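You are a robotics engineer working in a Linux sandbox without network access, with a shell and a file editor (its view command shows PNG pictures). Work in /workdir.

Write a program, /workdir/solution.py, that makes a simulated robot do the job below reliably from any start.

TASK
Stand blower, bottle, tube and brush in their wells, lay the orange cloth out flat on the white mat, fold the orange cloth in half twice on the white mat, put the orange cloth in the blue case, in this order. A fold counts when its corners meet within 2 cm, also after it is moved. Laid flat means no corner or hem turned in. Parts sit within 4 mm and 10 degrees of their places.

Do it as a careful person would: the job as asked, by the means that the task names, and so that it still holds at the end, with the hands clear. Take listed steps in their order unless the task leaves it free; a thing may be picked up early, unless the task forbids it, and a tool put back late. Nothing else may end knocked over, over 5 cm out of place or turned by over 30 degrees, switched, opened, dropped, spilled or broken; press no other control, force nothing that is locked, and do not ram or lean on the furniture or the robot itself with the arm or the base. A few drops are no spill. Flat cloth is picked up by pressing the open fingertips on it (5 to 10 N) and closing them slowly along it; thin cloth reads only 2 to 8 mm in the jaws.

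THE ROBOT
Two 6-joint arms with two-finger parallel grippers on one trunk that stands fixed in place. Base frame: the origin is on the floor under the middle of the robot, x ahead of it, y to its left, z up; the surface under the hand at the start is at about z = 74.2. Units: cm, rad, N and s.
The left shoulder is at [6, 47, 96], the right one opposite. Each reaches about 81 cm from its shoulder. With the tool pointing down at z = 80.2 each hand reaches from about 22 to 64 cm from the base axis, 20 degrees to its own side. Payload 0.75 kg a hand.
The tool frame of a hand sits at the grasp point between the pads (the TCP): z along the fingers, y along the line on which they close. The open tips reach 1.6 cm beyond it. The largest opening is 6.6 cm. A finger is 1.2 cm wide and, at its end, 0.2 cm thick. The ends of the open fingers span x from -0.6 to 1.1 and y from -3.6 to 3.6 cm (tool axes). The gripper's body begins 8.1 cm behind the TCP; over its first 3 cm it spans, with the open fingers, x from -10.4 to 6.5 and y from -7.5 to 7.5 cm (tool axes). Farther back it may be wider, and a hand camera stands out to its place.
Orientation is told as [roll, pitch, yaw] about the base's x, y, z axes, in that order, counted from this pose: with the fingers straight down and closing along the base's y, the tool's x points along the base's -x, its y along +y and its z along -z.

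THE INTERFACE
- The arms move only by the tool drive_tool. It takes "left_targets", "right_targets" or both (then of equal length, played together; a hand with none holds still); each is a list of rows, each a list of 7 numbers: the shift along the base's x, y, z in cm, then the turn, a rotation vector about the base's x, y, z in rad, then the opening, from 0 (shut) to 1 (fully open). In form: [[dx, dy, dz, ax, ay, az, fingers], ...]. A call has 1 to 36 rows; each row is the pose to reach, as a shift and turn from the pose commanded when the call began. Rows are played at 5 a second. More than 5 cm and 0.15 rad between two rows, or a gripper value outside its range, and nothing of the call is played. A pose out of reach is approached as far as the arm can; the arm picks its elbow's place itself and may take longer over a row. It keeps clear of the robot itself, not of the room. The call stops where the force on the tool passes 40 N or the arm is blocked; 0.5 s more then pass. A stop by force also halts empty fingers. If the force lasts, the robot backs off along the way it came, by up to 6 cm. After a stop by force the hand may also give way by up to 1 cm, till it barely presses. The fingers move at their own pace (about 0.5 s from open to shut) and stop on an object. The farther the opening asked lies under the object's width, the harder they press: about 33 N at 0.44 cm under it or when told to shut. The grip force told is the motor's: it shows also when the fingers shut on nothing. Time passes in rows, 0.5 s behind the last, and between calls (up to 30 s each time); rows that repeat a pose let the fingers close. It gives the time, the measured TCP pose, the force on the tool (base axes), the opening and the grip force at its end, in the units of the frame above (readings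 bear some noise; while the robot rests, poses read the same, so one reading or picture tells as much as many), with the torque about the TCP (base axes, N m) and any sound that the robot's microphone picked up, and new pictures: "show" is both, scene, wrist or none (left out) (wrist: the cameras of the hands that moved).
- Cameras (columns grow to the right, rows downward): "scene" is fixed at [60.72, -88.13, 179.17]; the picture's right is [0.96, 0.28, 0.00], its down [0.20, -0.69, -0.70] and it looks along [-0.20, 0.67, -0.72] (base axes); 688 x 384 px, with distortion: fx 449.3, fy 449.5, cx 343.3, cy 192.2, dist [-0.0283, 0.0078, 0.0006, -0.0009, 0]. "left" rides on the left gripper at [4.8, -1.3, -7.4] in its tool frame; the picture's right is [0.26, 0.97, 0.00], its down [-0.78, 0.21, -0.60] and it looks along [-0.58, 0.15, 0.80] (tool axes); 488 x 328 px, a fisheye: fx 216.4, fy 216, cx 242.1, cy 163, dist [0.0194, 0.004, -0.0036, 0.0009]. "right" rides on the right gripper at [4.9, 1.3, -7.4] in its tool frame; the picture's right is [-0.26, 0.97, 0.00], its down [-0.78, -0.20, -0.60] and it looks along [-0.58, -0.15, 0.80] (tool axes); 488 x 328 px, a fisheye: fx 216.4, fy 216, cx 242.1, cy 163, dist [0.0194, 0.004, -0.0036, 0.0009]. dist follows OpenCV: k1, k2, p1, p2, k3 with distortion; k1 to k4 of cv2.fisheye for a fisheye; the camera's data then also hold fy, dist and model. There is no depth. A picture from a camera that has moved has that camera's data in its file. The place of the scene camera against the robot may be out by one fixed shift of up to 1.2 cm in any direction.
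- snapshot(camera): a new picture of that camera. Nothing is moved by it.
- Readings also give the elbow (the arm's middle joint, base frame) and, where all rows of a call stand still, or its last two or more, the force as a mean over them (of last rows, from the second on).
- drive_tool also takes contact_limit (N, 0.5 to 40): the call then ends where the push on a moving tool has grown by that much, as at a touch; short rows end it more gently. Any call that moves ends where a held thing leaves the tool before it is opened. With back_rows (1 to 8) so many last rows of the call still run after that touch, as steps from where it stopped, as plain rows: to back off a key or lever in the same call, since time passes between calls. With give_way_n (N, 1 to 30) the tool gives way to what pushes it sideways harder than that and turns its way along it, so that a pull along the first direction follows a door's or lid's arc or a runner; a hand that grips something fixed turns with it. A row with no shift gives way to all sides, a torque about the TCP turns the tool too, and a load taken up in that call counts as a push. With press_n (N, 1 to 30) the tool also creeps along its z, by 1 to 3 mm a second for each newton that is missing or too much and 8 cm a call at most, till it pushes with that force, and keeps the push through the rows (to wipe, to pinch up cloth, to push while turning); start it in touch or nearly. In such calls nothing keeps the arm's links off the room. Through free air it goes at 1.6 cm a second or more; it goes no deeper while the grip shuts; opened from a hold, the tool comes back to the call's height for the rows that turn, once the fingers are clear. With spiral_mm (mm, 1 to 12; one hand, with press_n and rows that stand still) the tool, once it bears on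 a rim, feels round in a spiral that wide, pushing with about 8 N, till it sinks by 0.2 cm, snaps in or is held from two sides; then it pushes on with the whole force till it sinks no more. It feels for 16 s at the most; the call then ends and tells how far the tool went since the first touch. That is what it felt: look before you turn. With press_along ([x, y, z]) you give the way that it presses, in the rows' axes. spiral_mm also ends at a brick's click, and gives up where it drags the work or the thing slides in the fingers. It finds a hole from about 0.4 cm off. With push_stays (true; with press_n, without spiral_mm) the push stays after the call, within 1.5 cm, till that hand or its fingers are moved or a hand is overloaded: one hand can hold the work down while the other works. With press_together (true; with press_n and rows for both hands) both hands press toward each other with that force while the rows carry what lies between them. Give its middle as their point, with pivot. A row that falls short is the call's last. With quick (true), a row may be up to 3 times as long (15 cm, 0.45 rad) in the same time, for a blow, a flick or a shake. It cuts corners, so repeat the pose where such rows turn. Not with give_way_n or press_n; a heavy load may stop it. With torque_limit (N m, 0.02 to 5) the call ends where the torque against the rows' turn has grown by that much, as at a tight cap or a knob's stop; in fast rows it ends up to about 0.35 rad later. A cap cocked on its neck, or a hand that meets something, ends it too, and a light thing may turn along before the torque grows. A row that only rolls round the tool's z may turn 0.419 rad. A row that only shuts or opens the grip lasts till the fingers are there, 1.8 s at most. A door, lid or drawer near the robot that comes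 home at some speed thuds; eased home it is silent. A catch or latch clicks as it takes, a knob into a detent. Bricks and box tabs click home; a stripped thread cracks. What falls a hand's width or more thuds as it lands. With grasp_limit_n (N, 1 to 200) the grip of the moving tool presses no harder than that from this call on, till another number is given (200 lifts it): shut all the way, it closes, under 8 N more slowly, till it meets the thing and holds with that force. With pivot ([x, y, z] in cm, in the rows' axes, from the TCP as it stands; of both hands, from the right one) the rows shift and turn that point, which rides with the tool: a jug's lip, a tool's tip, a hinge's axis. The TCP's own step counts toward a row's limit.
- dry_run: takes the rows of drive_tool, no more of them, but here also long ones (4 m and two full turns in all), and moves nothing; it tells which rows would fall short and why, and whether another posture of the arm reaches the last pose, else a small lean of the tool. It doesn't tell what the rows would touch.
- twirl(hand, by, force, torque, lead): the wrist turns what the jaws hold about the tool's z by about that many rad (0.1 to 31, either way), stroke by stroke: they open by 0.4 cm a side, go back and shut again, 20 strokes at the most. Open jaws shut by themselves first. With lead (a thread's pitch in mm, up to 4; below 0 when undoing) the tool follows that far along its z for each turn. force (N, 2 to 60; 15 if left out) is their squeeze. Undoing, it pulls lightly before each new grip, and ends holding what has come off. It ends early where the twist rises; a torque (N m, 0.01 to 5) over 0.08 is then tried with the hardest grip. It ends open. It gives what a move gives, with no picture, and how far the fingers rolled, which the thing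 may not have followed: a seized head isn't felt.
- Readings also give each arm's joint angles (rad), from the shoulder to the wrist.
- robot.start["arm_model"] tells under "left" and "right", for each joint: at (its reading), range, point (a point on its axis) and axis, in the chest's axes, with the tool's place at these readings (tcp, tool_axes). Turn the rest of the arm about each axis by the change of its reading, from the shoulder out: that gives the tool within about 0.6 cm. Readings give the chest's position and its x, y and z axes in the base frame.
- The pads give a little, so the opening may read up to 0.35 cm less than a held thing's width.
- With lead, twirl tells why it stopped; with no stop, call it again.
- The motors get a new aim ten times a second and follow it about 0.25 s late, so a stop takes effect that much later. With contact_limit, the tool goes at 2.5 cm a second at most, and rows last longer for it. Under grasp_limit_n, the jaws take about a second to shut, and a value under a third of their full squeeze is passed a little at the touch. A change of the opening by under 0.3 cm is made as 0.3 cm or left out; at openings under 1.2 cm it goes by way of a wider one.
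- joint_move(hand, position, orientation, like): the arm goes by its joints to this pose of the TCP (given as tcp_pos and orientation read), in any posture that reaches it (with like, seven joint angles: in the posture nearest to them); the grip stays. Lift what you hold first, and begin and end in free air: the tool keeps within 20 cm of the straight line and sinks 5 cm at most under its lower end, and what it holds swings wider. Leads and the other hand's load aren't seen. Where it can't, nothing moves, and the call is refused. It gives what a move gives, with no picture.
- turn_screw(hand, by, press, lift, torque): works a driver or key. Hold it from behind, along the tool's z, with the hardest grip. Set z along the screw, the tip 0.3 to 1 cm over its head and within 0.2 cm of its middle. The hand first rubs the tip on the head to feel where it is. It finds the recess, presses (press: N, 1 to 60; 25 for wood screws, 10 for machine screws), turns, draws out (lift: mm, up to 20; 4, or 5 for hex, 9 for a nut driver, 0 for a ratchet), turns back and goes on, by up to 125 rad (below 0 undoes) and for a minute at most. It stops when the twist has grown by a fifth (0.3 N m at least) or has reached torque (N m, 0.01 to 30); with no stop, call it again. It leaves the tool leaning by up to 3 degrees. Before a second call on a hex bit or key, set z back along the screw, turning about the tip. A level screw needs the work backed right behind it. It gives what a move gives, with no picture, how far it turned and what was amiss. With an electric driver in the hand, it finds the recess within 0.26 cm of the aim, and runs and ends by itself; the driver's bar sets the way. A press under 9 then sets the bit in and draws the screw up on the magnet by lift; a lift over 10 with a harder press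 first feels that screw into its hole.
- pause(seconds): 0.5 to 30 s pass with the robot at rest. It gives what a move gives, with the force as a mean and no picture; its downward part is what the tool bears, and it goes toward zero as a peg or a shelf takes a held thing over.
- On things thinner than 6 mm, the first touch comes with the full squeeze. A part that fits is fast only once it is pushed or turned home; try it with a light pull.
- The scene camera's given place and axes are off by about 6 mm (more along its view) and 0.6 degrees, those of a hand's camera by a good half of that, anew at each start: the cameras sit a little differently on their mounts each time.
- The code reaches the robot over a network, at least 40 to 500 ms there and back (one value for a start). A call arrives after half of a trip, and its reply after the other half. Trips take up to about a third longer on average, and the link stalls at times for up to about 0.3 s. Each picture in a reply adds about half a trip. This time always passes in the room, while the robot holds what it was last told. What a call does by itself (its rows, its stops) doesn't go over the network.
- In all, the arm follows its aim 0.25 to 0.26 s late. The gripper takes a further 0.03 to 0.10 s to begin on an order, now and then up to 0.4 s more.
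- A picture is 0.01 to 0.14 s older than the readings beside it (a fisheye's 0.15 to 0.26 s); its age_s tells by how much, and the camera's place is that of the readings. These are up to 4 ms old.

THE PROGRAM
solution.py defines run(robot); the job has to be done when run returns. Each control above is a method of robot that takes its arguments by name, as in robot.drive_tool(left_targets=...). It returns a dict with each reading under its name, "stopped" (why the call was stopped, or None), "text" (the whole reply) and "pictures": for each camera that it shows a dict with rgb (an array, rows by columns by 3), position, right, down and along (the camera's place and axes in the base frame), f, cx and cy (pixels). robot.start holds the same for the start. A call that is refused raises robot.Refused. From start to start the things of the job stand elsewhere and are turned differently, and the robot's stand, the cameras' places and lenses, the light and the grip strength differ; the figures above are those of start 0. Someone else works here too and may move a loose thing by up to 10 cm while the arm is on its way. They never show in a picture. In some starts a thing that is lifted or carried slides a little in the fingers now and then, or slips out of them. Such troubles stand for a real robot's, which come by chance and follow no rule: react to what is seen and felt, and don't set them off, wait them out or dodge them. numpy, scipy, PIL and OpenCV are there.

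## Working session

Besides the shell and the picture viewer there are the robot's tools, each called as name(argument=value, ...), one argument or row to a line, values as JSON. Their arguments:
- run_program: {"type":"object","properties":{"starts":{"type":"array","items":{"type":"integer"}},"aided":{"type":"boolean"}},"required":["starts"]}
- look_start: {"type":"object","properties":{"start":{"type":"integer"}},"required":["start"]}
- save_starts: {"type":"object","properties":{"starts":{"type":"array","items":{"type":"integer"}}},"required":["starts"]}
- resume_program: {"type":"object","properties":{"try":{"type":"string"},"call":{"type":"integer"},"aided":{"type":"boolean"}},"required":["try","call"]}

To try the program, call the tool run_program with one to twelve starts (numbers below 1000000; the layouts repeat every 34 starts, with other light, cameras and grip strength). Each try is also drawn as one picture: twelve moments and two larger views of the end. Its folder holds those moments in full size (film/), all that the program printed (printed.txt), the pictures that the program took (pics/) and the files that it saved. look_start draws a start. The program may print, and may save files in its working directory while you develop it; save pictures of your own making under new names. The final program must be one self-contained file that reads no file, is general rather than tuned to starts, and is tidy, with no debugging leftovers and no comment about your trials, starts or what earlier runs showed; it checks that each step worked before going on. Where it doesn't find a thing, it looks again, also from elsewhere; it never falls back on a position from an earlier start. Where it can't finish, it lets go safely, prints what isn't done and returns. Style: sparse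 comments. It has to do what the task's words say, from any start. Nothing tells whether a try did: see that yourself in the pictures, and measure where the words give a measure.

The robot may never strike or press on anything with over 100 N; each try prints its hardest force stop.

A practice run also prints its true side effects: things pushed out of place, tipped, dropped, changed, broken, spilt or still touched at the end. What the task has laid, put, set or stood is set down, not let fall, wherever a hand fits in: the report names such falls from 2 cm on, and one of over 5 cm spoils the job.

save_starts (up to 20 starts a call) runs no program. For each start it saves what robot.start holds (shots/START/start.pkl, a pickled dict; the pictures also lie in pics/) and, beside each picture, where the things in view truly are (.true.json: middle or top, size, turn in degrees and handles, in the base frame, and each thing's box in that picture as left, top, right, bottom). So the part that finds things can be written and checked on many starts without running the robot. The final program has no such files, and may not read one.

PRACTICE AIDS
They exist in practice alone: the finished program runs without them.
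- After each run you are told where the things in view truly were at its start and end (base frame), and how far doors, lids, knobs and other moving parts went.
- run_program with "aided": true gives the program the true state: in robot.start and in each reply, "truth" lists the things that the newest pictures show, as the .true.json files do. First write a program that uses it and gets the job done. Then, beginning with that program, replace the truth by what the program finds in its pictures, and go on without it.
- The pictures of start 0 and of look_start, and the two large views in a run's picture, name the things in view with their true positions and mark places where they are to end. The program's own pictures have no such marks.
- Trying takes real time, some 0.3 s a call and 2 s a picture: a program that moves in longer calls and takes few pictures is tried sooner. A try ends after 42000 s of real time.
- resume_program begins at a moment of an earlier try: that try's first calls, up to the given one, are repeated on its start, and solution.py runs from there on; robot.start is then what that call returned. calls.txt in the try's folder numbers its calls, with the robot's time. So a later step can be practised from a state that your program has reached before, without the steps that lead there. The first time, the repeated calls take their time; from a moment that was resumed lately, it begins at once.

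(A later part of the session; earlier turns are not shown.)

View /workdir/v/a.png

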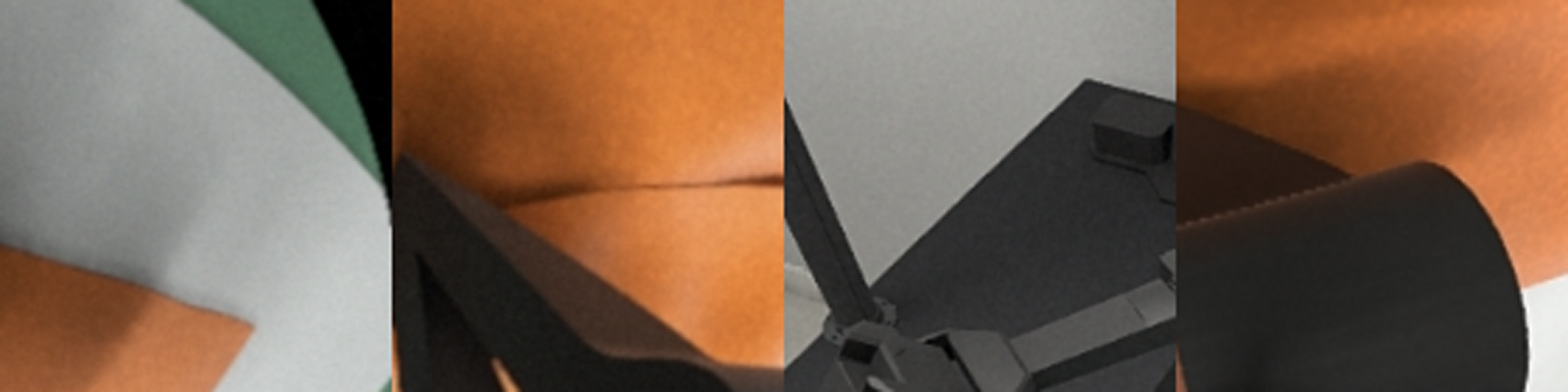

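```bash
cd /workdir && python3 -c "
from lib import *
r=lambda n:cv2.imread('runs/017_start13/pics/'+n+'.png')[:,:,::-1]
import glob
b=cv2.imread(sorted(glob.glob('runs/013_start13/pics/*right.png'))[5])[:,:,::-1]
sheet([r('146_right')[40:160,368:488],b[60:180,170:290],r('170_right')[0:120,150:270],r('169_scene')[120:240,290:410]],'v/a.png',4,3.2)
"
```

```text
(no output)
```

View /workdir/v/a.png

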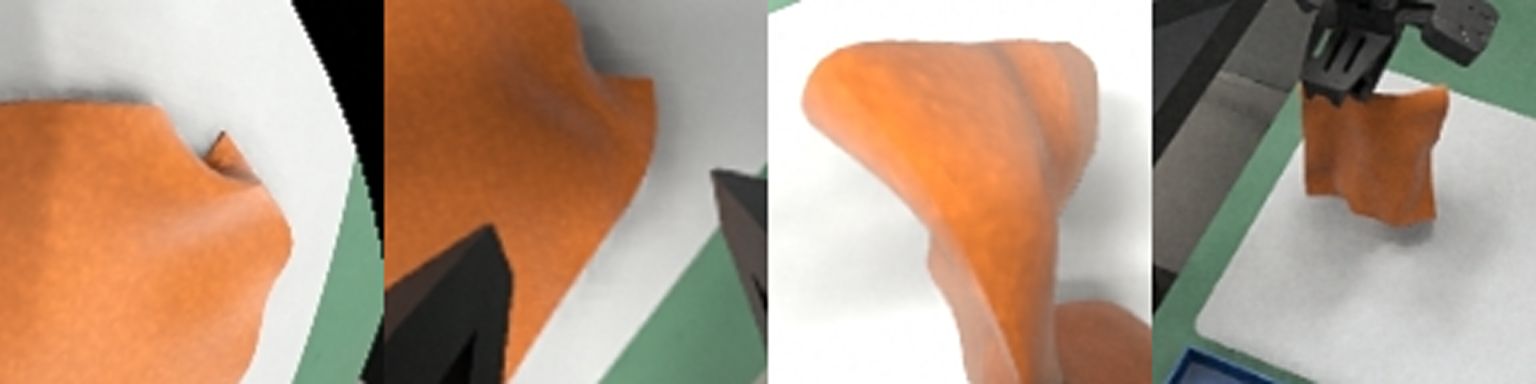

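```bash
cd /workdir && python3 - <<'E'
s=open('src/a_core.py').read()
i=s.index('    def hand(self'); j=s.index('    def camera(self, p, R')
s=s[:i]+'''    def leaning(self, tip, closing, leans):
        """The first of these leans (level vectors, rad) that leaves the arm an easy reach, else the best."""
        tilts = norm(leans)[:, None]
        along = unit(leans) * np.sin(tilts) - UP * np.cos(tilts)
        reach = norm(tip - HAND_LENGTH * along - self.shoulder - self.errors[6:9])
        best = np.argmin(np.maximum(reach, EASY_REACH))
        z = along[best]
        y = unit(np.cross(z, heading(closing + np.pi / 2)))
        R = np.array([np.cross(y, z), y, z]).T
        return (tip - R @ TIP, R), reach[best]

    def hand(self, tip, closing, lean=np.zeros(3)):
        """A pose with the fingertips at tip and tool y along the bearing closing, leaning out as far as the reach needs."""
        outward = heading(bearing(tip - self.shoulder))
        return self.leaning(tip, closing, lean + np.outer(np.linspace(0, 1.3, 200), outward))[0]

    def level_hand(self, tip, closing, lean=np.zeros(3)):
        """As hand, but with both fingertips at one height; None where no such pose reaches."""
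        across = heading(closing + np.pi / 2)
        outward = across * np.sign(across @ (tip - self.shoulder))
        pose, reach = self.leaning(tip, closing, np.outer(np.arange(lean @ outward, 0.76, 0.02), outward))
        return pose if reach < EASY_REACH + 0.8 else None

'''+s[j:]
s=s.replace("def trace(self, routes, grips=None, step=2.0, rest=1, **options):","def trace(self, routes, grips=None, step=2.0, rest=1, leans=None, **options):")
s=s.replace("        nodes = {}\n","        nodes, leans = {}, {**dict.fromkeys(routes, np.zeros(3)), **(leans or {})}\n")
s=s.replace("arm.hand(n[0, :3], n[0, 3])[1].T","arm.hand(n[0, :3], n[0, 3], leans[arm])[1].T").replace("arm.hand(node[:3], node[3])[1]","arm.hand(node[:3], node[3], leans[arm])[1]")
open('src/a_core.py','w').write(s)
s=open('src/d_cloth.py').read()
s=s.replace("def touch_down(self, places, width):","def touch_down(self, places, width, leans=None):").replace("def pinch(self, places, width):\n        self.touch_down(places, width)","def pinch(self, places, width, leans=None):\n        self.touch_down(places, width, leans)")
s=s.replace("arm.level_hand(at_height(point, MAT_Z), closing) for","arm.level_hand(at_height(point, MAT_Z), closing, (leans or {}).get(arm, np.zeros(3)))\n                 for")
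s=s.replace('log("  down", [(miss[a], round(slope(a), 2), a.tip[2].round(2), a.force[2]) for a in places])','log("  down", *[np.r_[miss[a][:2], slope(a), a.tip[2], a.force[2]] for a in places])')
open('src/d_cloth.py','w').write(s)
E
cat > e8.py <<'E'
def run(robot):
    e=Exp(robot,'/workdir/cal13'); c=e.c; L,R=c.arms; M=c.mat; H=np.pi/2
    h=norm(L.tip-R.tip)/2-.2; x=M.local((L.tip+R.tip)/2)[0]; y=2.5
    run2(c,held(c,x,18,h,0),held(c,-19,16.5,h,0,y),step=1.5)
    run2(c,held(c,-15,13,h,0,y),held(c,-7,4,h,0,y),held(c,-4,1,h,0,y),step=1.5)
    c.fingers({L:.3,R:.3},2)
    run2(c,held(c,0,1,h,0,y),held(c,0,6,h,0,y),step=1)
    overview(e)
    o=e.own(); mid=np.r_[o[:,0].mean(),M.centre[1]+y+.5,0]
    c.move({L:[L.hand(at_height(mid+[13,6,0],88),H)],R:[R.hand(at_height(mid+[0,-6,0],88),3*H,np.array([.45,0,0]))]})
    leans={R:np.array([.45,0,0])}
    ok=c.pinch({L:(mid+[12.8,0,0],H),R:(mid+[1.8,0,0],3*H)},4.5,leans); e.snap(None,L,R,tag='pinched')
    if not ok: return
    xl,xr=M.local(L.tip)[0]-.2,M.local(R.tip)[0]+.2; y0=M.local(R.tip)[1]
    def go(*ws,**k): log(c.trace({L:[(M.point(xl,y,z),H) for y,z in ws],R:[(M.point(xr,y,z),3*H) for y,z in ws]},leans=leans,**k))
    go((y0,18),(-7,16.5),step=1.5); e.snap(None,tag='top')
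    go((-3,13),(5,4),(8,1.2),step=1.5); e.snap(None,tag='down')
    c.fingers({L:.35,R:.35},2)
    go((12,1.3),(12,7),step=1); e.snap(R,tag='up')
    c.move({a:[(a.pose[0]+[0,a.side*8,6],a.pose[1])] for a in c.arms})
    overview(e)
E
./build.sh e8.py
```

```text
(no output)
```

resume_program(
  try="runs/017_start13",
  call=114,
  aided=true,
)

```text
start 13: the program ran to its end; ended at 258 s after 29 calls; force stops 0; side effects: none; picture: runs/018_start13/film.png
truly, at the start (base frame, cm): black air blower middle [54.8, 41.6, 79.4], turned -17.0 degrees; white spray bottle middle [64.8, 50.7, 79.1], turned -159.0 degrees; yellow swab tube middle [63.3, 37.9, 78.2], turned -23.0 degrees; red keyboard brush middle [70.7, 20.0, 78.6], turned -93.0 degrees; orange cloth middle [35.5, 33.6, 76.4], its own corners [[31.5, 32.4, 74.1], [39.5, 26.9, 74.1], [30.8, 36.2, 74.3], [38.2, 47.8, 74.1]], 23% lying open; white mat top [48.5, 1.0, 74.2], turned -90.0 degrees; blue case top [42.0, -32.5, 74.4], turned -90.0 degrees; blue case middle [45.2, -32.5, 75.5], turned -90.0 degrees
truly, at the end (base frame, cm): black air blower middle [54.8, 41.6, 79.4], turned -17.0 degrees; white spray bottle middle [64.8, 50.7, 79.1], turned -159.0 degrees; yellow swab tube middle [63.3, 37.9, 78.2], turned -23.0 degrees; red keyboard brush middle [70.7, 20.0, 78.6], turned -93.0 degrees; orange cloth middle [41.6, 3.1, 75.1], its own corners [[33.1, -1.3, 74.3], [33.6, -1.7, 74.5], [40.5, -2.8, 74.3], [41.3, 0.2, 74.3]], 30% lying open; white mat top [48.5, 1.0, 74.2], turned -90.0 degrees; blue case top [42.0, -32.5, 74.4], turned -90.0 degrees; blue case middle [45.2, -32.5, 75.5], turned -90.0 degrees
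```

```bash
cd /workdir && ./show.sh | cut -c1-250
```

```text
runs/018_start13
2  215.1 48 own [[32.6, 18.1, 74.6], [33.0, -10.5, 75.7], [35.2, -11.1, 74.3], [32.8, 17.9, 74.4]] open 0.5 top 76.6 6.59 6.59
  down [ 0.16 -0.21 -0.21 74.54  7.  ] [ 0.1   0.06 -0.15 74.54  6.4 ]
  pinched [0.28, 0.21] 232.4 own [[34.3, 17.1, 74.7], [32.3, -8.3, 75.5], [34.9, -10.5, 74.3], [34.6, 17.7, 74.5]] open 0.46 top 76.1
5 pinched 232.4 88 own [[34.3, 17.1, 74.7], [32.3, -8.3, 75.5], [34.9, -10.5, 74.3], [34.6, 17.7, 74.5]] open 0.46 top 76.1 0.28 0.21
None
6 top 237.3 104 own [[33.0, -3.8, 77.4], [32.3, -6.2, 77.9], [40.3, -2.7, 74.3], [41.6, 0.1, 74.4]] open 0.12 top 92.0 0.28 0.2
None
7 down 241.2 117 own [[33.1, -1.3, 74.3], [35.2, -1.7, 74.3], [40.5, -2.8, 74.3], [41.3, 0.2, 74.3]] open 0.28 top 78.9 0.28 0.2
None
8 up 250.2 133 own [[33.1, -1.3, 74.3], [33.6, -1.7, 74.5], [40.5, -2.8, 74.3], [41.3, 0.2, 74.3]] open 0.3 top 78.5 2.28 2.3
11  257.8 139 own [[33.1, -1.3, 74.3], [33.6, -1.7, 74.5], [40.5, -2.8, 74.3], [41.3, 0.2, 74.3]] open 0.3 top 78.5 6.58 6.4
143 258.1 s snapshot
```

View /workdir/v/a.png

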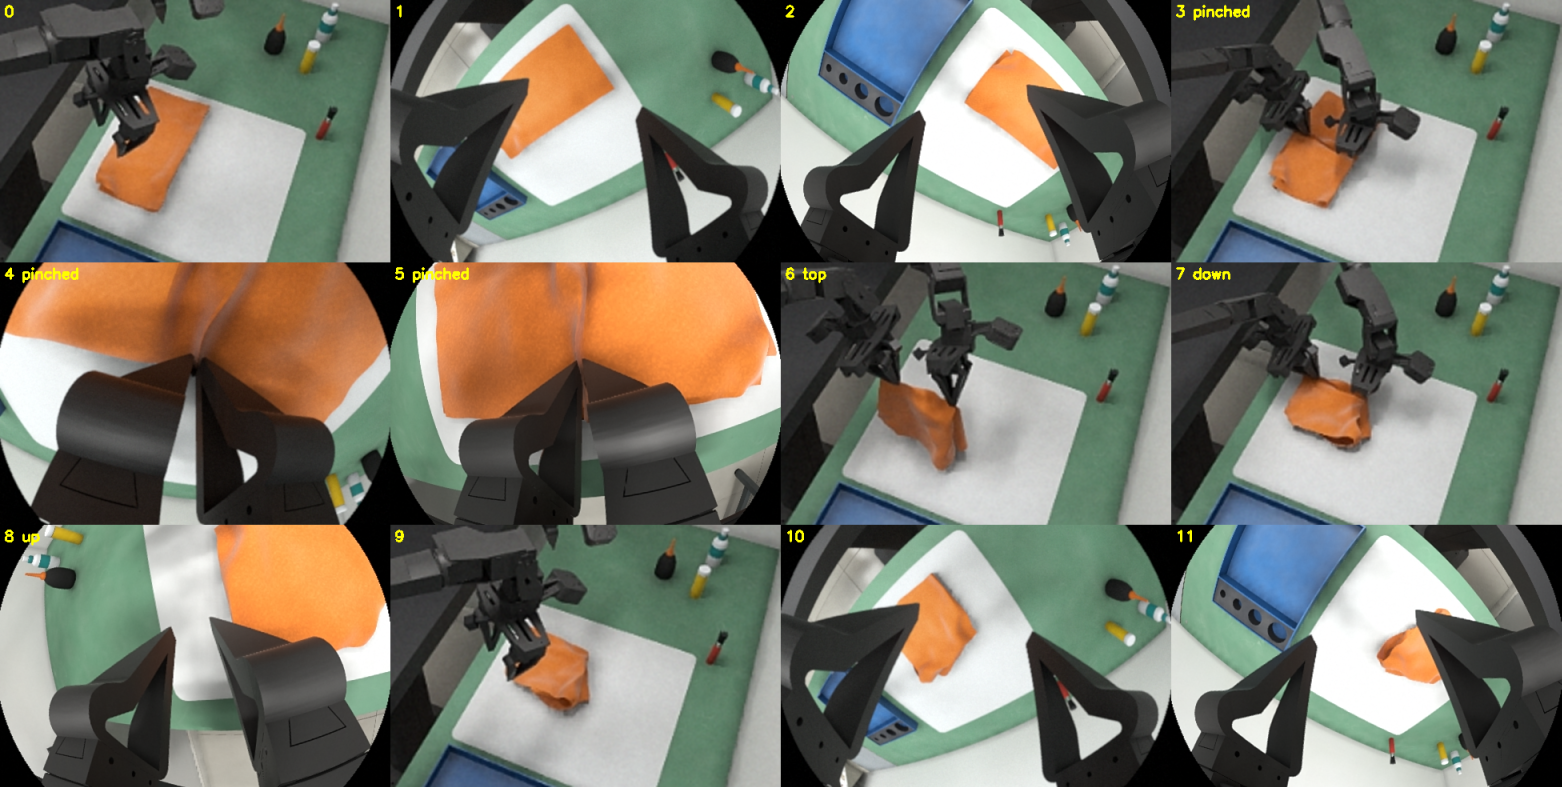

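```bash
cd /workdir && grep -n " 215\.[0-9]* s" runs/018_start13/calls.txt; python3 - <<'E'
s=open('src/d_cloth.py').read()
s=s.replace("def bear_down(self, rows, force=4):","def bear_down(self, rows):").replace("press_n=force,","press_n=self.press,").replace("class ClothHands(Cell):\n","class ClothHands(Cell):\n    press = 4\n\n")
open('src/d_cloth.py','w').write(s)
E
cat > e9.py <<'E'
def run(robot):
    e=Exp(robot,'/workdir/cal13'); c=e.c; L,R=c.arms; M=c.mat; H=np.pi/2
    c.park(L)
    for (x,y),t,f in [((37,10),.45,4),((37.5,-3),0,4),((37,3.5),.45,9)]:
        c.press=f; o=e.own()
        c.pinch({R:(np.array([x,y,0]),H)},4.5,{R:np.array([t,0,0])}); log('moved',(e.own()-o)[:,:2].ravel())
        e.snap(R); o=e.own(); p=R.pose
        c.go(R,(p[0]+4*UP,p[1]),step=1); log('lifted',(e.own()-o)[:,:2].ravel(),R.opening); e.snap(R)
        c.go(R,(p[0]+.3*UP,p[1]),step=1)
        c.bear_down({R:[(np.zeros(3),0)]*3}); c.bear_down({R:[(np.zeros(3),s*5/6.6) for s in np.r_[np.linspace(0,1,6)[1:],1]]})
        c.go(R,(p[0]+5*UP,p[1])); e.snap(R)
E
./build.sh e9.py
```

```text
119:119 215.1 s drive_tool
120:120 215.2 s snapshot
121:121 215.2 s snapshot
122:122 215.3 s snapshot
```

resume_program(
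  try="runs/018_start13",
  call=122,
  aided=true,
)

```text
start 13: the program crashed; ended at 218 s after 1 calls; force stops 0; side effects: none; picture: runs/019_start13/film.png
truly, at the start (base frame, cm): black air blower middle [54.8, 41.6, 79.4], turned -17.0 degrees; white spray bottle middle [64.8, 50.7, 79.1], turned -159.0 degrees; yellow swab tube middle [63.3, 37.9, 78.2], turned -23.0 degrees; red keyboard brush middle [70.7, 20.0, 78.6], turned -93.0 degrees; orange cloth middle [35.5, 33.6, 76.4], its own corners [[31.5, 32.4, 74.1], [39.5, 26.9, 74.1], [30.8, 36.2, 74.3], [38.2, 47.8, 74.1]], 23% lying open; white mat top [48.5, 1.0, 74.2], turned -90.0 degrees; blue case top [42.0, -32.5, 74.4], turned -90.0 degrees; blue case middle [45.2, -32.5, 75.5], turned -90.0 degrees
truly, at the end (base frame, cm): black air blower middle [54.8, 41.6, 79.4], turned -17.0 degrees; white spray bottle middle [64.8, 50.7, 79.1], turned -159.0 degrees; yellow swab tube middle [63.3, 37.9, 78.2], turned -23.0 degrees; red keyboard brush middle [70.7, 20.0, 78.6], turned -93.0 degrees; orange cloth middle [39.3, 3.2, 74.6], its own corners [[32.6, 18.1, 74.6], [33.0, -10.5, 75.7], [35.2, -11.1, 74.3], [32.8, 17.9, 74.4]], 50% lying open; white mat top [48.5, 1.0, 74.2], turned -90.0 degrees; blue case top [42.0, -32.5, 74.4], turned -90.0 degrees; blue case middle [45.2, -32.5, 75.5], turned -90.0 degrees
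Traceback (most recent call last):
  File "solution.py", line 853, in run
    c.pinch({R:(np.array([x,y,0]),H)},4.5,{R:np.array([t,0,0])}); log('moved',(e.own()-o)[:,:2].ravel())
    ~~~~~~~^^^^^^^^^^^^^^^^^^^^^^^^^^^^^^^^^^^^^^^^^^^^^^^^^^^^^
  File "solution.py", line 693, in pinch
    self.touch_down(places, width, leans)
    ~~~~~~~~~~~~~~~^^^^^^^^^^^^^^^^^^^^^^
  File "solution.py", line 670, in touch_down
    raise OutOfReach("the cloth lies too far out")
<run_path>.OutOfReach: the cloth lies too far out
```

```bash
cd /workdir && ./show.sh | grep -v "^[0-9]" | cut -c1-200
```

```text
runs/019_start13cat: runs/019_start13/log.txt: No such file or directory
cp: cannot stat 'runs/019_start13/sheet.png': No such file or directory
```

View /workdir/v/a.png

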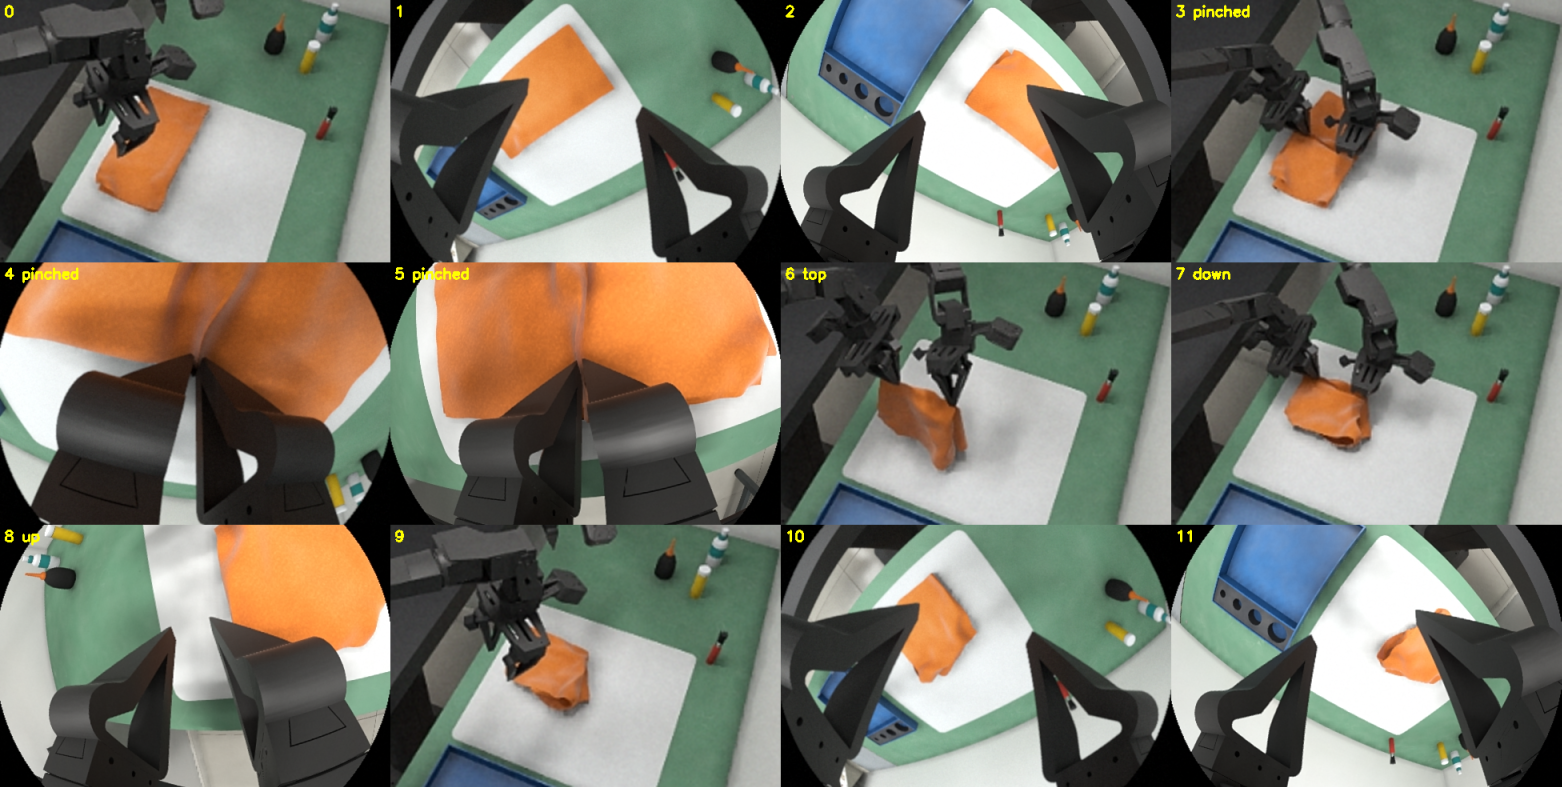

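```bash
cd /workdir && sed -i 's/((37,10),.45,4),((37.5,-3),0,4),((37,3.5),.45,9)/((37,6),.45,4),((37.5,-5),0,4),((37,.5),.45,9)/' e9.py && ./build.sh e9.py
```

```text
(no output)
```

resume_program(
  try="runs/018_start13",
  call=122,
  aided=true,
)

```text
start 13: the program ran to its end; ended at 278 s after 37 calls; force stops 0; side effects: none; picture: runs/020_start13/film.png
truly, at the start (base frame, cm): black air blower middle [54.8, 41.6, 79.4], turned -17.0 degrees; white spray bottle middle [64.8, 50.7, 79.1], turned -159.0 degrees; yellow swab tube middle [63.3, 37.9, 78.2], turned -23.0 degrees; red keyboard brush middle [70.7, 20.0, 78.6], turned -93.0 degrees; orange cloth middle [35.5, 33.6, 76.4], its own corners [[31.5, 32.4, 74.1], [39.5, 26.9, 74.1], [30.8, 36.2, 74.3], [38.2, 47.8, 74.1]], 23% lying open; white mat top [48.5, 1.0, 74.2], turned -90.0 degrees; blue case top [42.0, -32.5, 74.4], turned -90.0 degrees; blue case middle [45.2, -32.5, 75.5], turned -90.0 degrees
truly, at the end (base frame, cm): black air blower middle [54.8, 41.6, 79.4], turned -17.0 degrees; white spray bottle middle [64.8, 50.7, 79.1], turned -159.0 degrees; yellow swab tube middle [63.3, 37.9, 78.2], turned -23.0 degrees; red keyboard brush middle [70.7, 20.0, 78.6], turned -93.0 degrees; orange cloth middle [38.6, 2.0, 74.7], its own corners [[31.9, 15.6, 74.5], [33.4, -5.9, 74.4], [31.4, -11.0, 74.3], [31.7, 14.7, 74.4]], 44% lying open; white mat top [48.5, 1.0, 74.2], turned -90.0 degrees; blue case top [42.0, -32.5, 74.4], turned -90.0 degrees; blue case middle [45.2, -32.5, 75.5], turned -90.0 degrees
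```

```bash
cd /workdir && ./show.sh | grep -v "^[0-9]" | cut -c1-200
```

```text
runs/020_start13
  down [ 0.06  0.12  0.05 74.47  7.3 ]
  pinched [0.67] 231.2 own [[31.6, 15.9, 74.6], [32.4, -8.8, 75.9], [34.5, -9.8, 74.3], [31.8, 15.9, 74.4]] open 0.45 top 77.5
moved [-1.  -2.2 -0.6  1.7 -0.7  1.3 -1.  -2. ]
lifted [-0.2 -1.6  0.1  1.  -2.2  0.8 -0.1 -1.6] 0.28
  down [ 0.24  0.09  0.18 74.28 13.1 ]
  pinched [0.2] 249.4 own [[31.9, 15.4, 74.5], [32.9, -7.9, 75.0], [32.8, -9.4, 74.3], [31.7, 14.4, 74.4]] open 0.41 top 77.4
moved [0.  0.  0.3 0.5 0.4 0.2 0.  0. ]
lifted [ 0.   0.   0.2  1.8 -0.6 -0.5  0.   0. ] 0.2
  down [ 0.19  0.23  0.12 74.54 10.  ]
  pinched [0.36] 269.8 own [[31.9, 15.4, 74.5], [33.5, -4.2, 74.4], [30.9, -8.5, 74.3], [31.7, 14.4, 74.4]] open 0.41 top 77.1
moved [ 0.   0.  -0.2  2.6 -0.9  2.7  0.   0. ]
lifted [ 0.   0.  -0.3 -1.4  0.3 -1.7  0.   0. ] 0.18
```

```bash
cd /workdir && python3 - <<'E'
s=open('src/d_cloth.py').read()
s=s.replace("def bear_down(self, rows):","def bear_down(self, rows, **options):").replace("press_along=[0, 0, -1])","press_along=[0, 0, -1], **options)")
s=s.replace("np.r_[np.linspace(1, 0, 7)[1:], 0]] for arm in places})","np.r_[np.linspace(1, 0, 7)[1:], 0]] for arm in places},\n                       grasp_limit_n=self.squeeze)").replace("    press = 4\n","    press, squeeze = 4, 12\n")
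s=s.replace('log("  pinched", [a.opening for a in places],','log("  pinched", [(a.opening, self.reading[a.name + "_grasp_force"]) for a in places],')
open('src/d_cloth.py','w').write(s)
E
cat > e10.py <<'E'
def run(robot):
    e=Exp(robot,'/workdir/cal13'); c=e.c; L,R=c.arms; M=c.mat; H=np.pi/2
    o=e.own(); far=o[np.argsort(o[:,0])[2:]]; far=far[np.argsort(-far[:,1])]
    if not c.pinch({a:(k+[-1.6,-a.side*3.7,0],H) for a,k in zip(c.arms,far)},4): return
    e.snap(L,R,tag='pinched'); h=norm(L.tip-R.tip)/2-.1; x=M.local(L.tip)[0]
    def go(*ws,**k): log(c.trace({a:[(M.point(x,a.side*h,z),H) for x,z in ws] for a in c.arms},**k),forces(c))
    go((x-1,6),(-10,28),(-19,31)); e.snap(None,tag='hang')
    go((-17,29),(-13,26),(10,3),(12.5,1)); e.snap(L,R,tag='down')
    for k in range(2): c.bear_down({a:[(np.zeros(3),0)]*4 for a in c.arms})
    c.bear_down({a:[(UP*0+[0,a.side*2.2*s,0],s*4.6/6.6) for s in np.r_[np.linspace(0,1,6)[1:],1]] for a in c.arms},grasp_limit_n=200)
    e.snap(L,R,tag='spread')
    c.move({a:[(a.pose[0]+5*UP,a.pose[1])] for a in c.arms}); e.snap(L,R,tag='up')
    overview(e)
E
./build.sh e10.py
```

```text
(no output)
```

resume_program(
  try="runs/012_start13",
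  call=108,
  aided=true,
)

```text
start 13: the program ran to its end; ended at 213 s after 23 calls; force stops 0; side effects: none; picture: runs/021_start13/film.png
truly, at the start (base frame, cm): black air blower middle [54.8, 41.6, 79.4], turned -17.0 degrees; white spray bottle middle [64.8, 50.7, 79.1], turned -159.0 degrees; yellow swab tube middle [63.3, 37.9, 78.2], turned -23.0 degrees; red keyboard brush middle [70.7, 20.0, 78.6], turned -93.0 degrees; orange cloth middle [35.5, 33.6, 76.4], its own corners [[31.5, 32.4, 74.1], [39.5, 26.9, 74.1], [30.8, 36.2, 74.3], [38.2, 47.8, 74.1]], 23% lying open; white mat top [48.5, 1.0, 74.2], turned -90.0 degrees; blue case top [42.0, -32.5, 74.4], turned -90.0 degrees; blue case middle [45.2, -32.5, 75.5], turned -90.0 degrees
truly, at the end (base frame, cm): black air blower middle [54.8, 41.6, 79.4], turned -17.0 degrees; white spray bottle middle [64.8, 50.7, 79.1], turned -159.0 degrees; yellow swab tube middle [63.3, 37.9, 78.2], turned -23.0 degrees; red keyboard brush middle [70.7, 20.0, 78.6], turned -93.0 degrees; orange cloth middle [49.8, 0.7, 74.4], its own corners [[37.1, 17.1, 74.4], [35.8, -10.9, 74.3], [62.8, -15.8, 75.0], [63.6, 13.7, 74.3]], 94% lying open; white mat top [48.5, 1.0, 74.2], turned -90.0 degrees; blue case top [42.0, -32.5, 74.4], turned -90.0 degrees; blue case middle [45.2, -32.5, 75.5], turned -90.0 degrees
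```

```bash
cd /workdir && ./show.sh | cut -c1-200
```

```text
runs/021_start13
  down [ 0.29 -0.15 -0.31 74.65  6.4 ] [ 0.15  0.01 -0.21 74.58  7.  ]
  pinched [(0.88, 14.2), (0.25, 14.1)] 191.5 own [[30.9, 15.4, 74.9], [32.7, -12.7, 74.3], [60.2, -11.0, 74.3], [57.6, 14.9, 74.3]] open 0.92 top 75.7
1 pinched 191.5 18 own [[30.9, 15.4, 74.9], [32.7, -12.7, 74.3], [60.2, -11.0, 74.3], [57.6, 14.9, 74.3]] open 0.92 top 75.7 0.88 0.25
None ([2.3, -5.4, 1.1], [3.2, 6.3, 1.4])
2 hang 197.1 31 own [[25.3, 18.0, 82.8], [27.7, -10.1, 79.4], [31.0, -10.1, 103.5], [29.5, 14.4, 105.4]] open 0.17 top 106.5 0.21 0.25
None ([0.4, -1.6, 0.8], [0.3, 2.5, 1.0])
4 down 202.4 44 own [[36.0, 18.1, 74.4], [35.8, -10.5, 74.3], [62.7, -10.7, 74.7], [60.9, 14.3, 75.2]] open 0.87 top 76.7 0.21 0.24
6 spread 207.1 55 own [[36.6, 17.4, 74.4], [35.9, -10.7, 74.3], [63.1, -13.9, 74.8], [61.8, 16.0, 74.3]] open 0.91 top 76.2 4.47 4.42
8 up 208.7 60 own [[37.1, 17.1, 74.4], [35.8, -10.9, 74.3], [62.8, -15.8, 75.0], [63.6, 13.7, 74.3]] open 0.94 top 76.3 4.61 4.56
11  212.2 63 own [[37.1, 17.1, 74.4], [35.8, -10.9, 74.3], [62.8, -15.8, 75.0], [63.6, 13.7, 74.3]] open 0.94 top 76.3 6.43 6.59
131 212.5 s snapshot
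```

View /workdir/v/a.png

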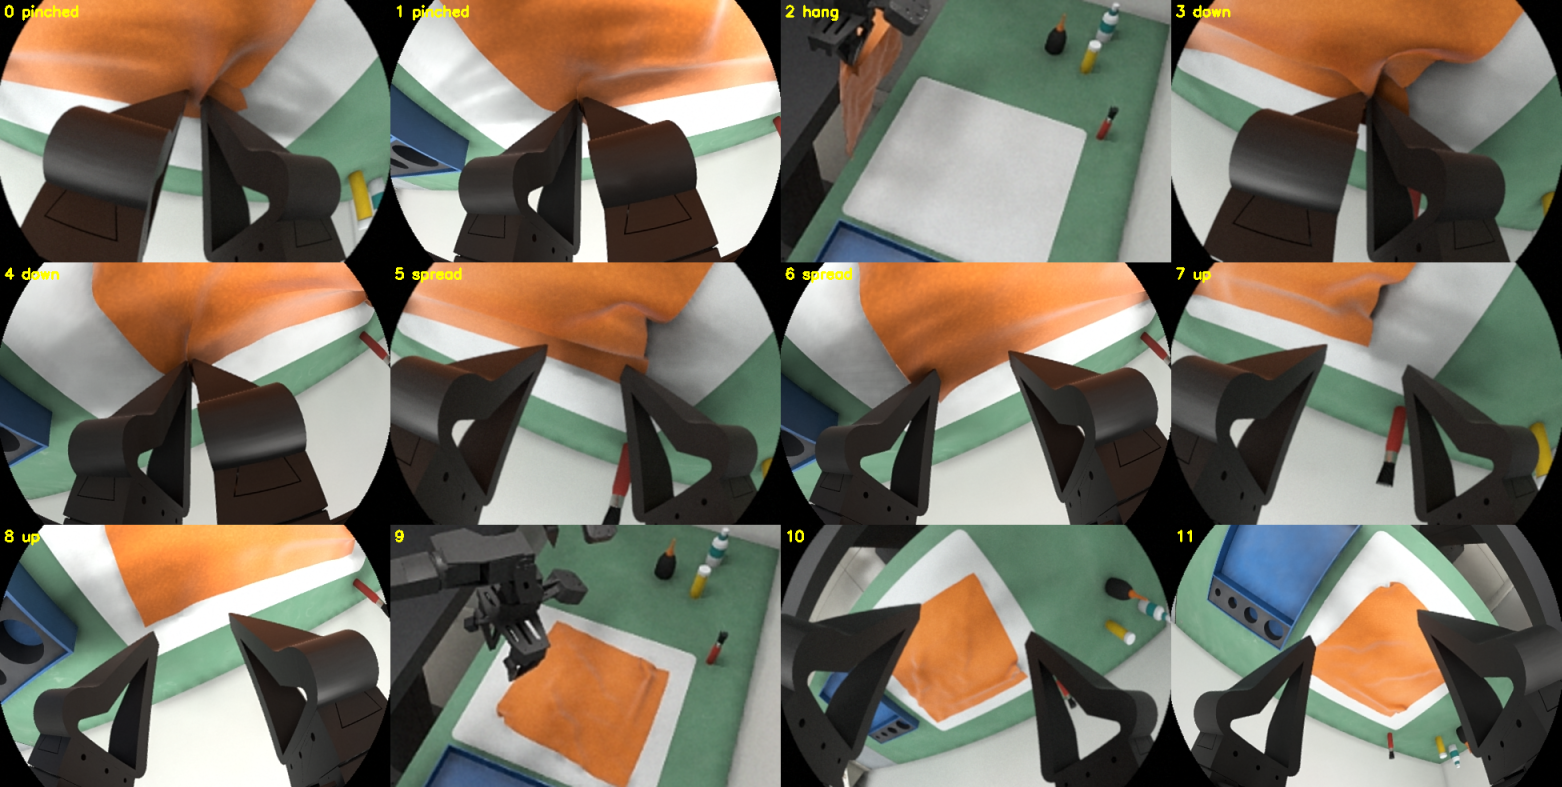

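```bash
cd /workdir && cat > e8.py <<'E'
def run(robot):
    e=Exp(robot,'/workdir/cal13'); c=e.c; L,R=c.arms; M=c.mat; H=np.pi/2
    o=e.own(); mid=np.r_[32.8,3.5,0]
    leans={R:np.array([.58,0,0])}
    c.move({L:[L.hand(at_height(mid+[13,6,0],88),H)],R:[R.hand(at_height(mid+[0,-6,0],88),3*H,leans[R])]})
    ok=c.pinch({L:(mid+[13.2,0,0],H),R:(mid+[4,0,0],3*H)},4.5,leans); e.snap(None,L,R,tag='pinched')
    if not ok: return
    xl,xr=M.local(L.tip)[0]-.1,M.local(R.tip)[0]+.1; y0=M.local(R.tip)[1]
    def go(*ws,**k): log(c.trace({L:[(M.point(xl,y,z),H) for y,z in ws],R:[(M.point(xr,y,z),3*H) for y,z in ws]},leans=leans,**k))
    go((y0,16),(-7,16),step=1.2); e.snap(None,tag='top')
    go((-3,13),(5,4),(8.5,1.2),step=1.2); e.snap(None,tag='down')
    c.fingers({L:.35,R:.35},1,grasp_limit_n=200)
    go((12,1.5),(12,7),step=1); e.snap(R,tag='up')
    c.move({a:[(a.pose[0]+[0,a.side*8,6],a.pose[1])] for a in c.arms})
    overview(e)
E
./build.sh e8.py
```

```text
(no output)
```

resume_program(
  try="runs/018_start13",
  call=122,
  aided=true,
)

```text
start 13: the program ran to its end; ended at 253 s after 21 calls; force stops 0; side effects: none; picture: runs/022_start13/film.png
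truly, at the start (base frame, cm): black air blower middle [54.8, 41.6, 79.4], turned -17.0 degrees; white spray bottle middle [64.8, 50.7, 79.1], turned -159.0 degrees; yellow swab tube middle [63.3, 37.9, 78.2], turned -23.0 degrees; red keyboard brush middle [70.7, 20.0, 78.6], turned -93.0 degrees; orange cloth middle [35.5, 33.6, 76.4], its own corners [[31.5, 32.4, 74.1], [39.5, 26.9, 74.1], [30.8, 36.2, 74.3], [38.2, 47.8, 74.1]], 23% lying open; white mat top [48.5, 1.0, 74.2], turned -90.0 degrees; blue case top [42.0, -32.5, 74.4], turned -90.0 degrees; blue case middle [45.2, -32.5, 75.5], turned -90.0 degrees
truly, at the end (base frame, cm): black air blower middle [54.8, 41.6, 79.4], turned -17.0 degrees; white spray bottle middle [64.8, 50.7, 79.1], turned -159.0 degrees; yellow swab tube middle [63.3, 37.9, 78.2], turned -23.0 degrees; red keyboard brush middle [70.7, 20.0, 78.6], turned -93.0 degrees; orange cloth middle [42.4, 2.9, 75.4], its own corners [[32.5, -1.3, 74.3], [33.1, -2.3, 74.8], [47.2, -8.7, 74.3], [40.2, 0.5, 74.3]], 34% lying open; white mat top [48.5, 1.0, 74.2], turned -90.0 degrees; blue case top [42.0, -32.5, 74.4], turned -90.0 degrees; blue case middle [45.2, -32.5, 75.5], turned -90.0 degrees
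```

```bash
cd /workdir && ./show.sh | cut -c1-200
```

```text
runs/022_start13
  down [ 0.04 -0.08 -0.12 74.52  5.3 ] [ 0.25  0.31 -0.42 74.51  5.6 ]
  pinched [(0.78, 15.5), (0.21, 12.3)] 231.4 own [[33.8, 17.3, 74.6], [32.4, -8.4, 75.6], [35.0, -10.5, 74.3], [33.9, 17.9, 74.4]] open 0.45 top 77.6
2 pinched 231.4 35 own [[33.8, 17.3, 74.6], [32.4, -8.4, 75.6], [35.0, -10.5, 74.3], [33.9, 17.9, 74.4]] open 0.45 top 77.7 0.78 0.21
None
3 top 236.8 51 own [[32.3, -4.3, 76.4], [33.2, -7.1, 76.3], [46.2, -9.6, 74.3], [39.9, 0.3, 74.4]] open 0.15 top 90.7 0.2 0.21
None
4 down 241.3 66 own [[32.5, -1.3, 74.3], [33.7, -2.9, 74.6], [47.2, -8.7, 74.3], [40.2, 0.5, 74.3]] open 0.32 top 78.4 0.2 0.21
None
5 up 245.2 75 own [[32.5, -1.3, 74.3], [33.1, -2.3, 74.8], [47.2, -8.7, 74.3], [40.2, 0.5, 74.3]] open 0.34 top 78.2 2.3 2.31
8  252.9 81 own [[32.5, -1.3, 74.3], [33.1, -2.3, 74.8], [47.2, -8.7, 74.3], [40.2, 0.5, 74.3]] open 0.34 top 78.2 6.59 6.59
143 253.1 s snapshot
```

```bash
cd /workdir && sed -i 's/^    o=e.own(); mid=/    c.press=9; c.squeeze=200; o=e.own(); mid=/' e8.py && sed -i 's/or arm.force\[2\] > 5.5 for/or arm.force[2] > self.press + 1.5 for/' src/d_cloth.py && ./build.sh e8.py
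```

```text
(no output)
```

resume_program(
  try="runs/018_start13",
  call=122,
  aided=true,
)

```text
start 13: the program ran to its end; ended at 265 s after 31 calls; force stops 0; side effects: none; picture: runs/023_start13/film.png
truly, at the start (base frame, cm): black air blower middle [54.8, 41.6, 79.4], turned -17.0 degrees; white spray bottle middle [64.8, 50.7, 79.1], turned -159.0 degrees; yellow swab tube middle [63.3, 37.9, 78.2], turned -23.0 degrees; red keyboard brush middle [70.7, 20.0, 78.6], turned -93.0 degrees; orange cloth middle [35.5, 33.6, 76.4], its own corners [[31.5, 32.4, 74.1], [39.5, 26.9, 74.1], [30.8, 36.2, 74.3], [38.2, 47.8, 74.1]], 23% lying open; white mat top [48.5, 1.0, 74.2], turned -90.0 degrees; blue case top [42.0, -32.5, 74.4], turned -90.0 degrees; blue case middle [45.2, -32.5, 75.5], turned -90.0 degrees
truly, at the end (base frame, cm): black air blower middle [54.8, 41.6, 79.4], turned -17.0 degrees; white spray bottle middle [64.8, 50.7, 79.1], turned -159.0 degrees; yellow swab tube middle [63.3, 37.9, 78.2], turned -23.0 degrees; red keyboard brush middle [70.7, 20.0, 78.6], turned -93.0 degrees; orange cloth middle [40.1, 5.0, 75.1], its own corners [[31.8, 2.3, 74.4], [34.0, -2.3, 75.8], [36.3, -2.2, 74.3], [33.5, -0.9, 74.3]], 28% lying open; white mat top [48.5, 1.0, 74.2], turned -90.0 degrees; blue case top [42.0, -32.5, 74.4], turned -90.0 degrees; blue case middle [45.2, -32.5, 75.5], turned -90.0 degrees
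```

```bash
cd /workdir && ./show.sh | cut -c1-200
```

```text
runs/023_start13
  down [-0.07 -0.1   0.02 74.46 10.4 ] [ 0.38  0.45 -0.84 74.51  9.4 ]
  down [ 0.24 -0.09 -1.06 74.57  9.8 ] [ 0.07  0.29 -0.6  74.53 10.9 ]
  down [ 0.3  -0.27 -0.28 74.58 10.6 ] [ 0.05  0.26 -0.47 74.55  9.9 ]
  pinched [(0.32, 33.2), (0.9, 32.9)] 243.1 own [[34.2, 16.4, 74.6], [33.0, -8.5, 76.4], [34.4, -9.6, 74.3], [34.2, 16.4, 74.4]] open 0.44 top 76.7
2 pinched 243.1 81 own [[34.2, 16.4, 74.6], [33.0, -8.5, 76.4], [34.4, -9.6, 74.3], [34.2, 16.4, 74.4]] open 0.44 top 76.7 0.32 0.9
None
3 top 248.5 97 own [[32.3, -4.9, 77.0], [35.1, -6.6, 75.1], [36.6, -3.2, 74.3], [34.6, -4.8, 75.4]] open 0.08 top 89.9 0.31 0.5
None
4 down 253.0 111 own [[31.9, 2.5, 74.3], [33.4, -2.4, 75.1], [36.3, -2.2, 74.3], [33.2, -0.8, 74.3]] open 0.24 top 77.6 0.32 0.55
None
5 up 256.9 122 own [[31.8, 2.3, 74.4], [34.0, -2.3, 75.8], [36.3, -2.2, 74.3], [33.5, -0.9, 74.3]] open 0.28 top 76.8 2.32 2.34
8  264.6 127 own [[31.8, 2.3, 74.4], [34.0, -2.3, 75.8], [36.3, -2.2, 74.3], [33.5, -0.9, 74.3]] open 0.28 top 76.8 6.59 6.44
153 264.8 s snapshot
```

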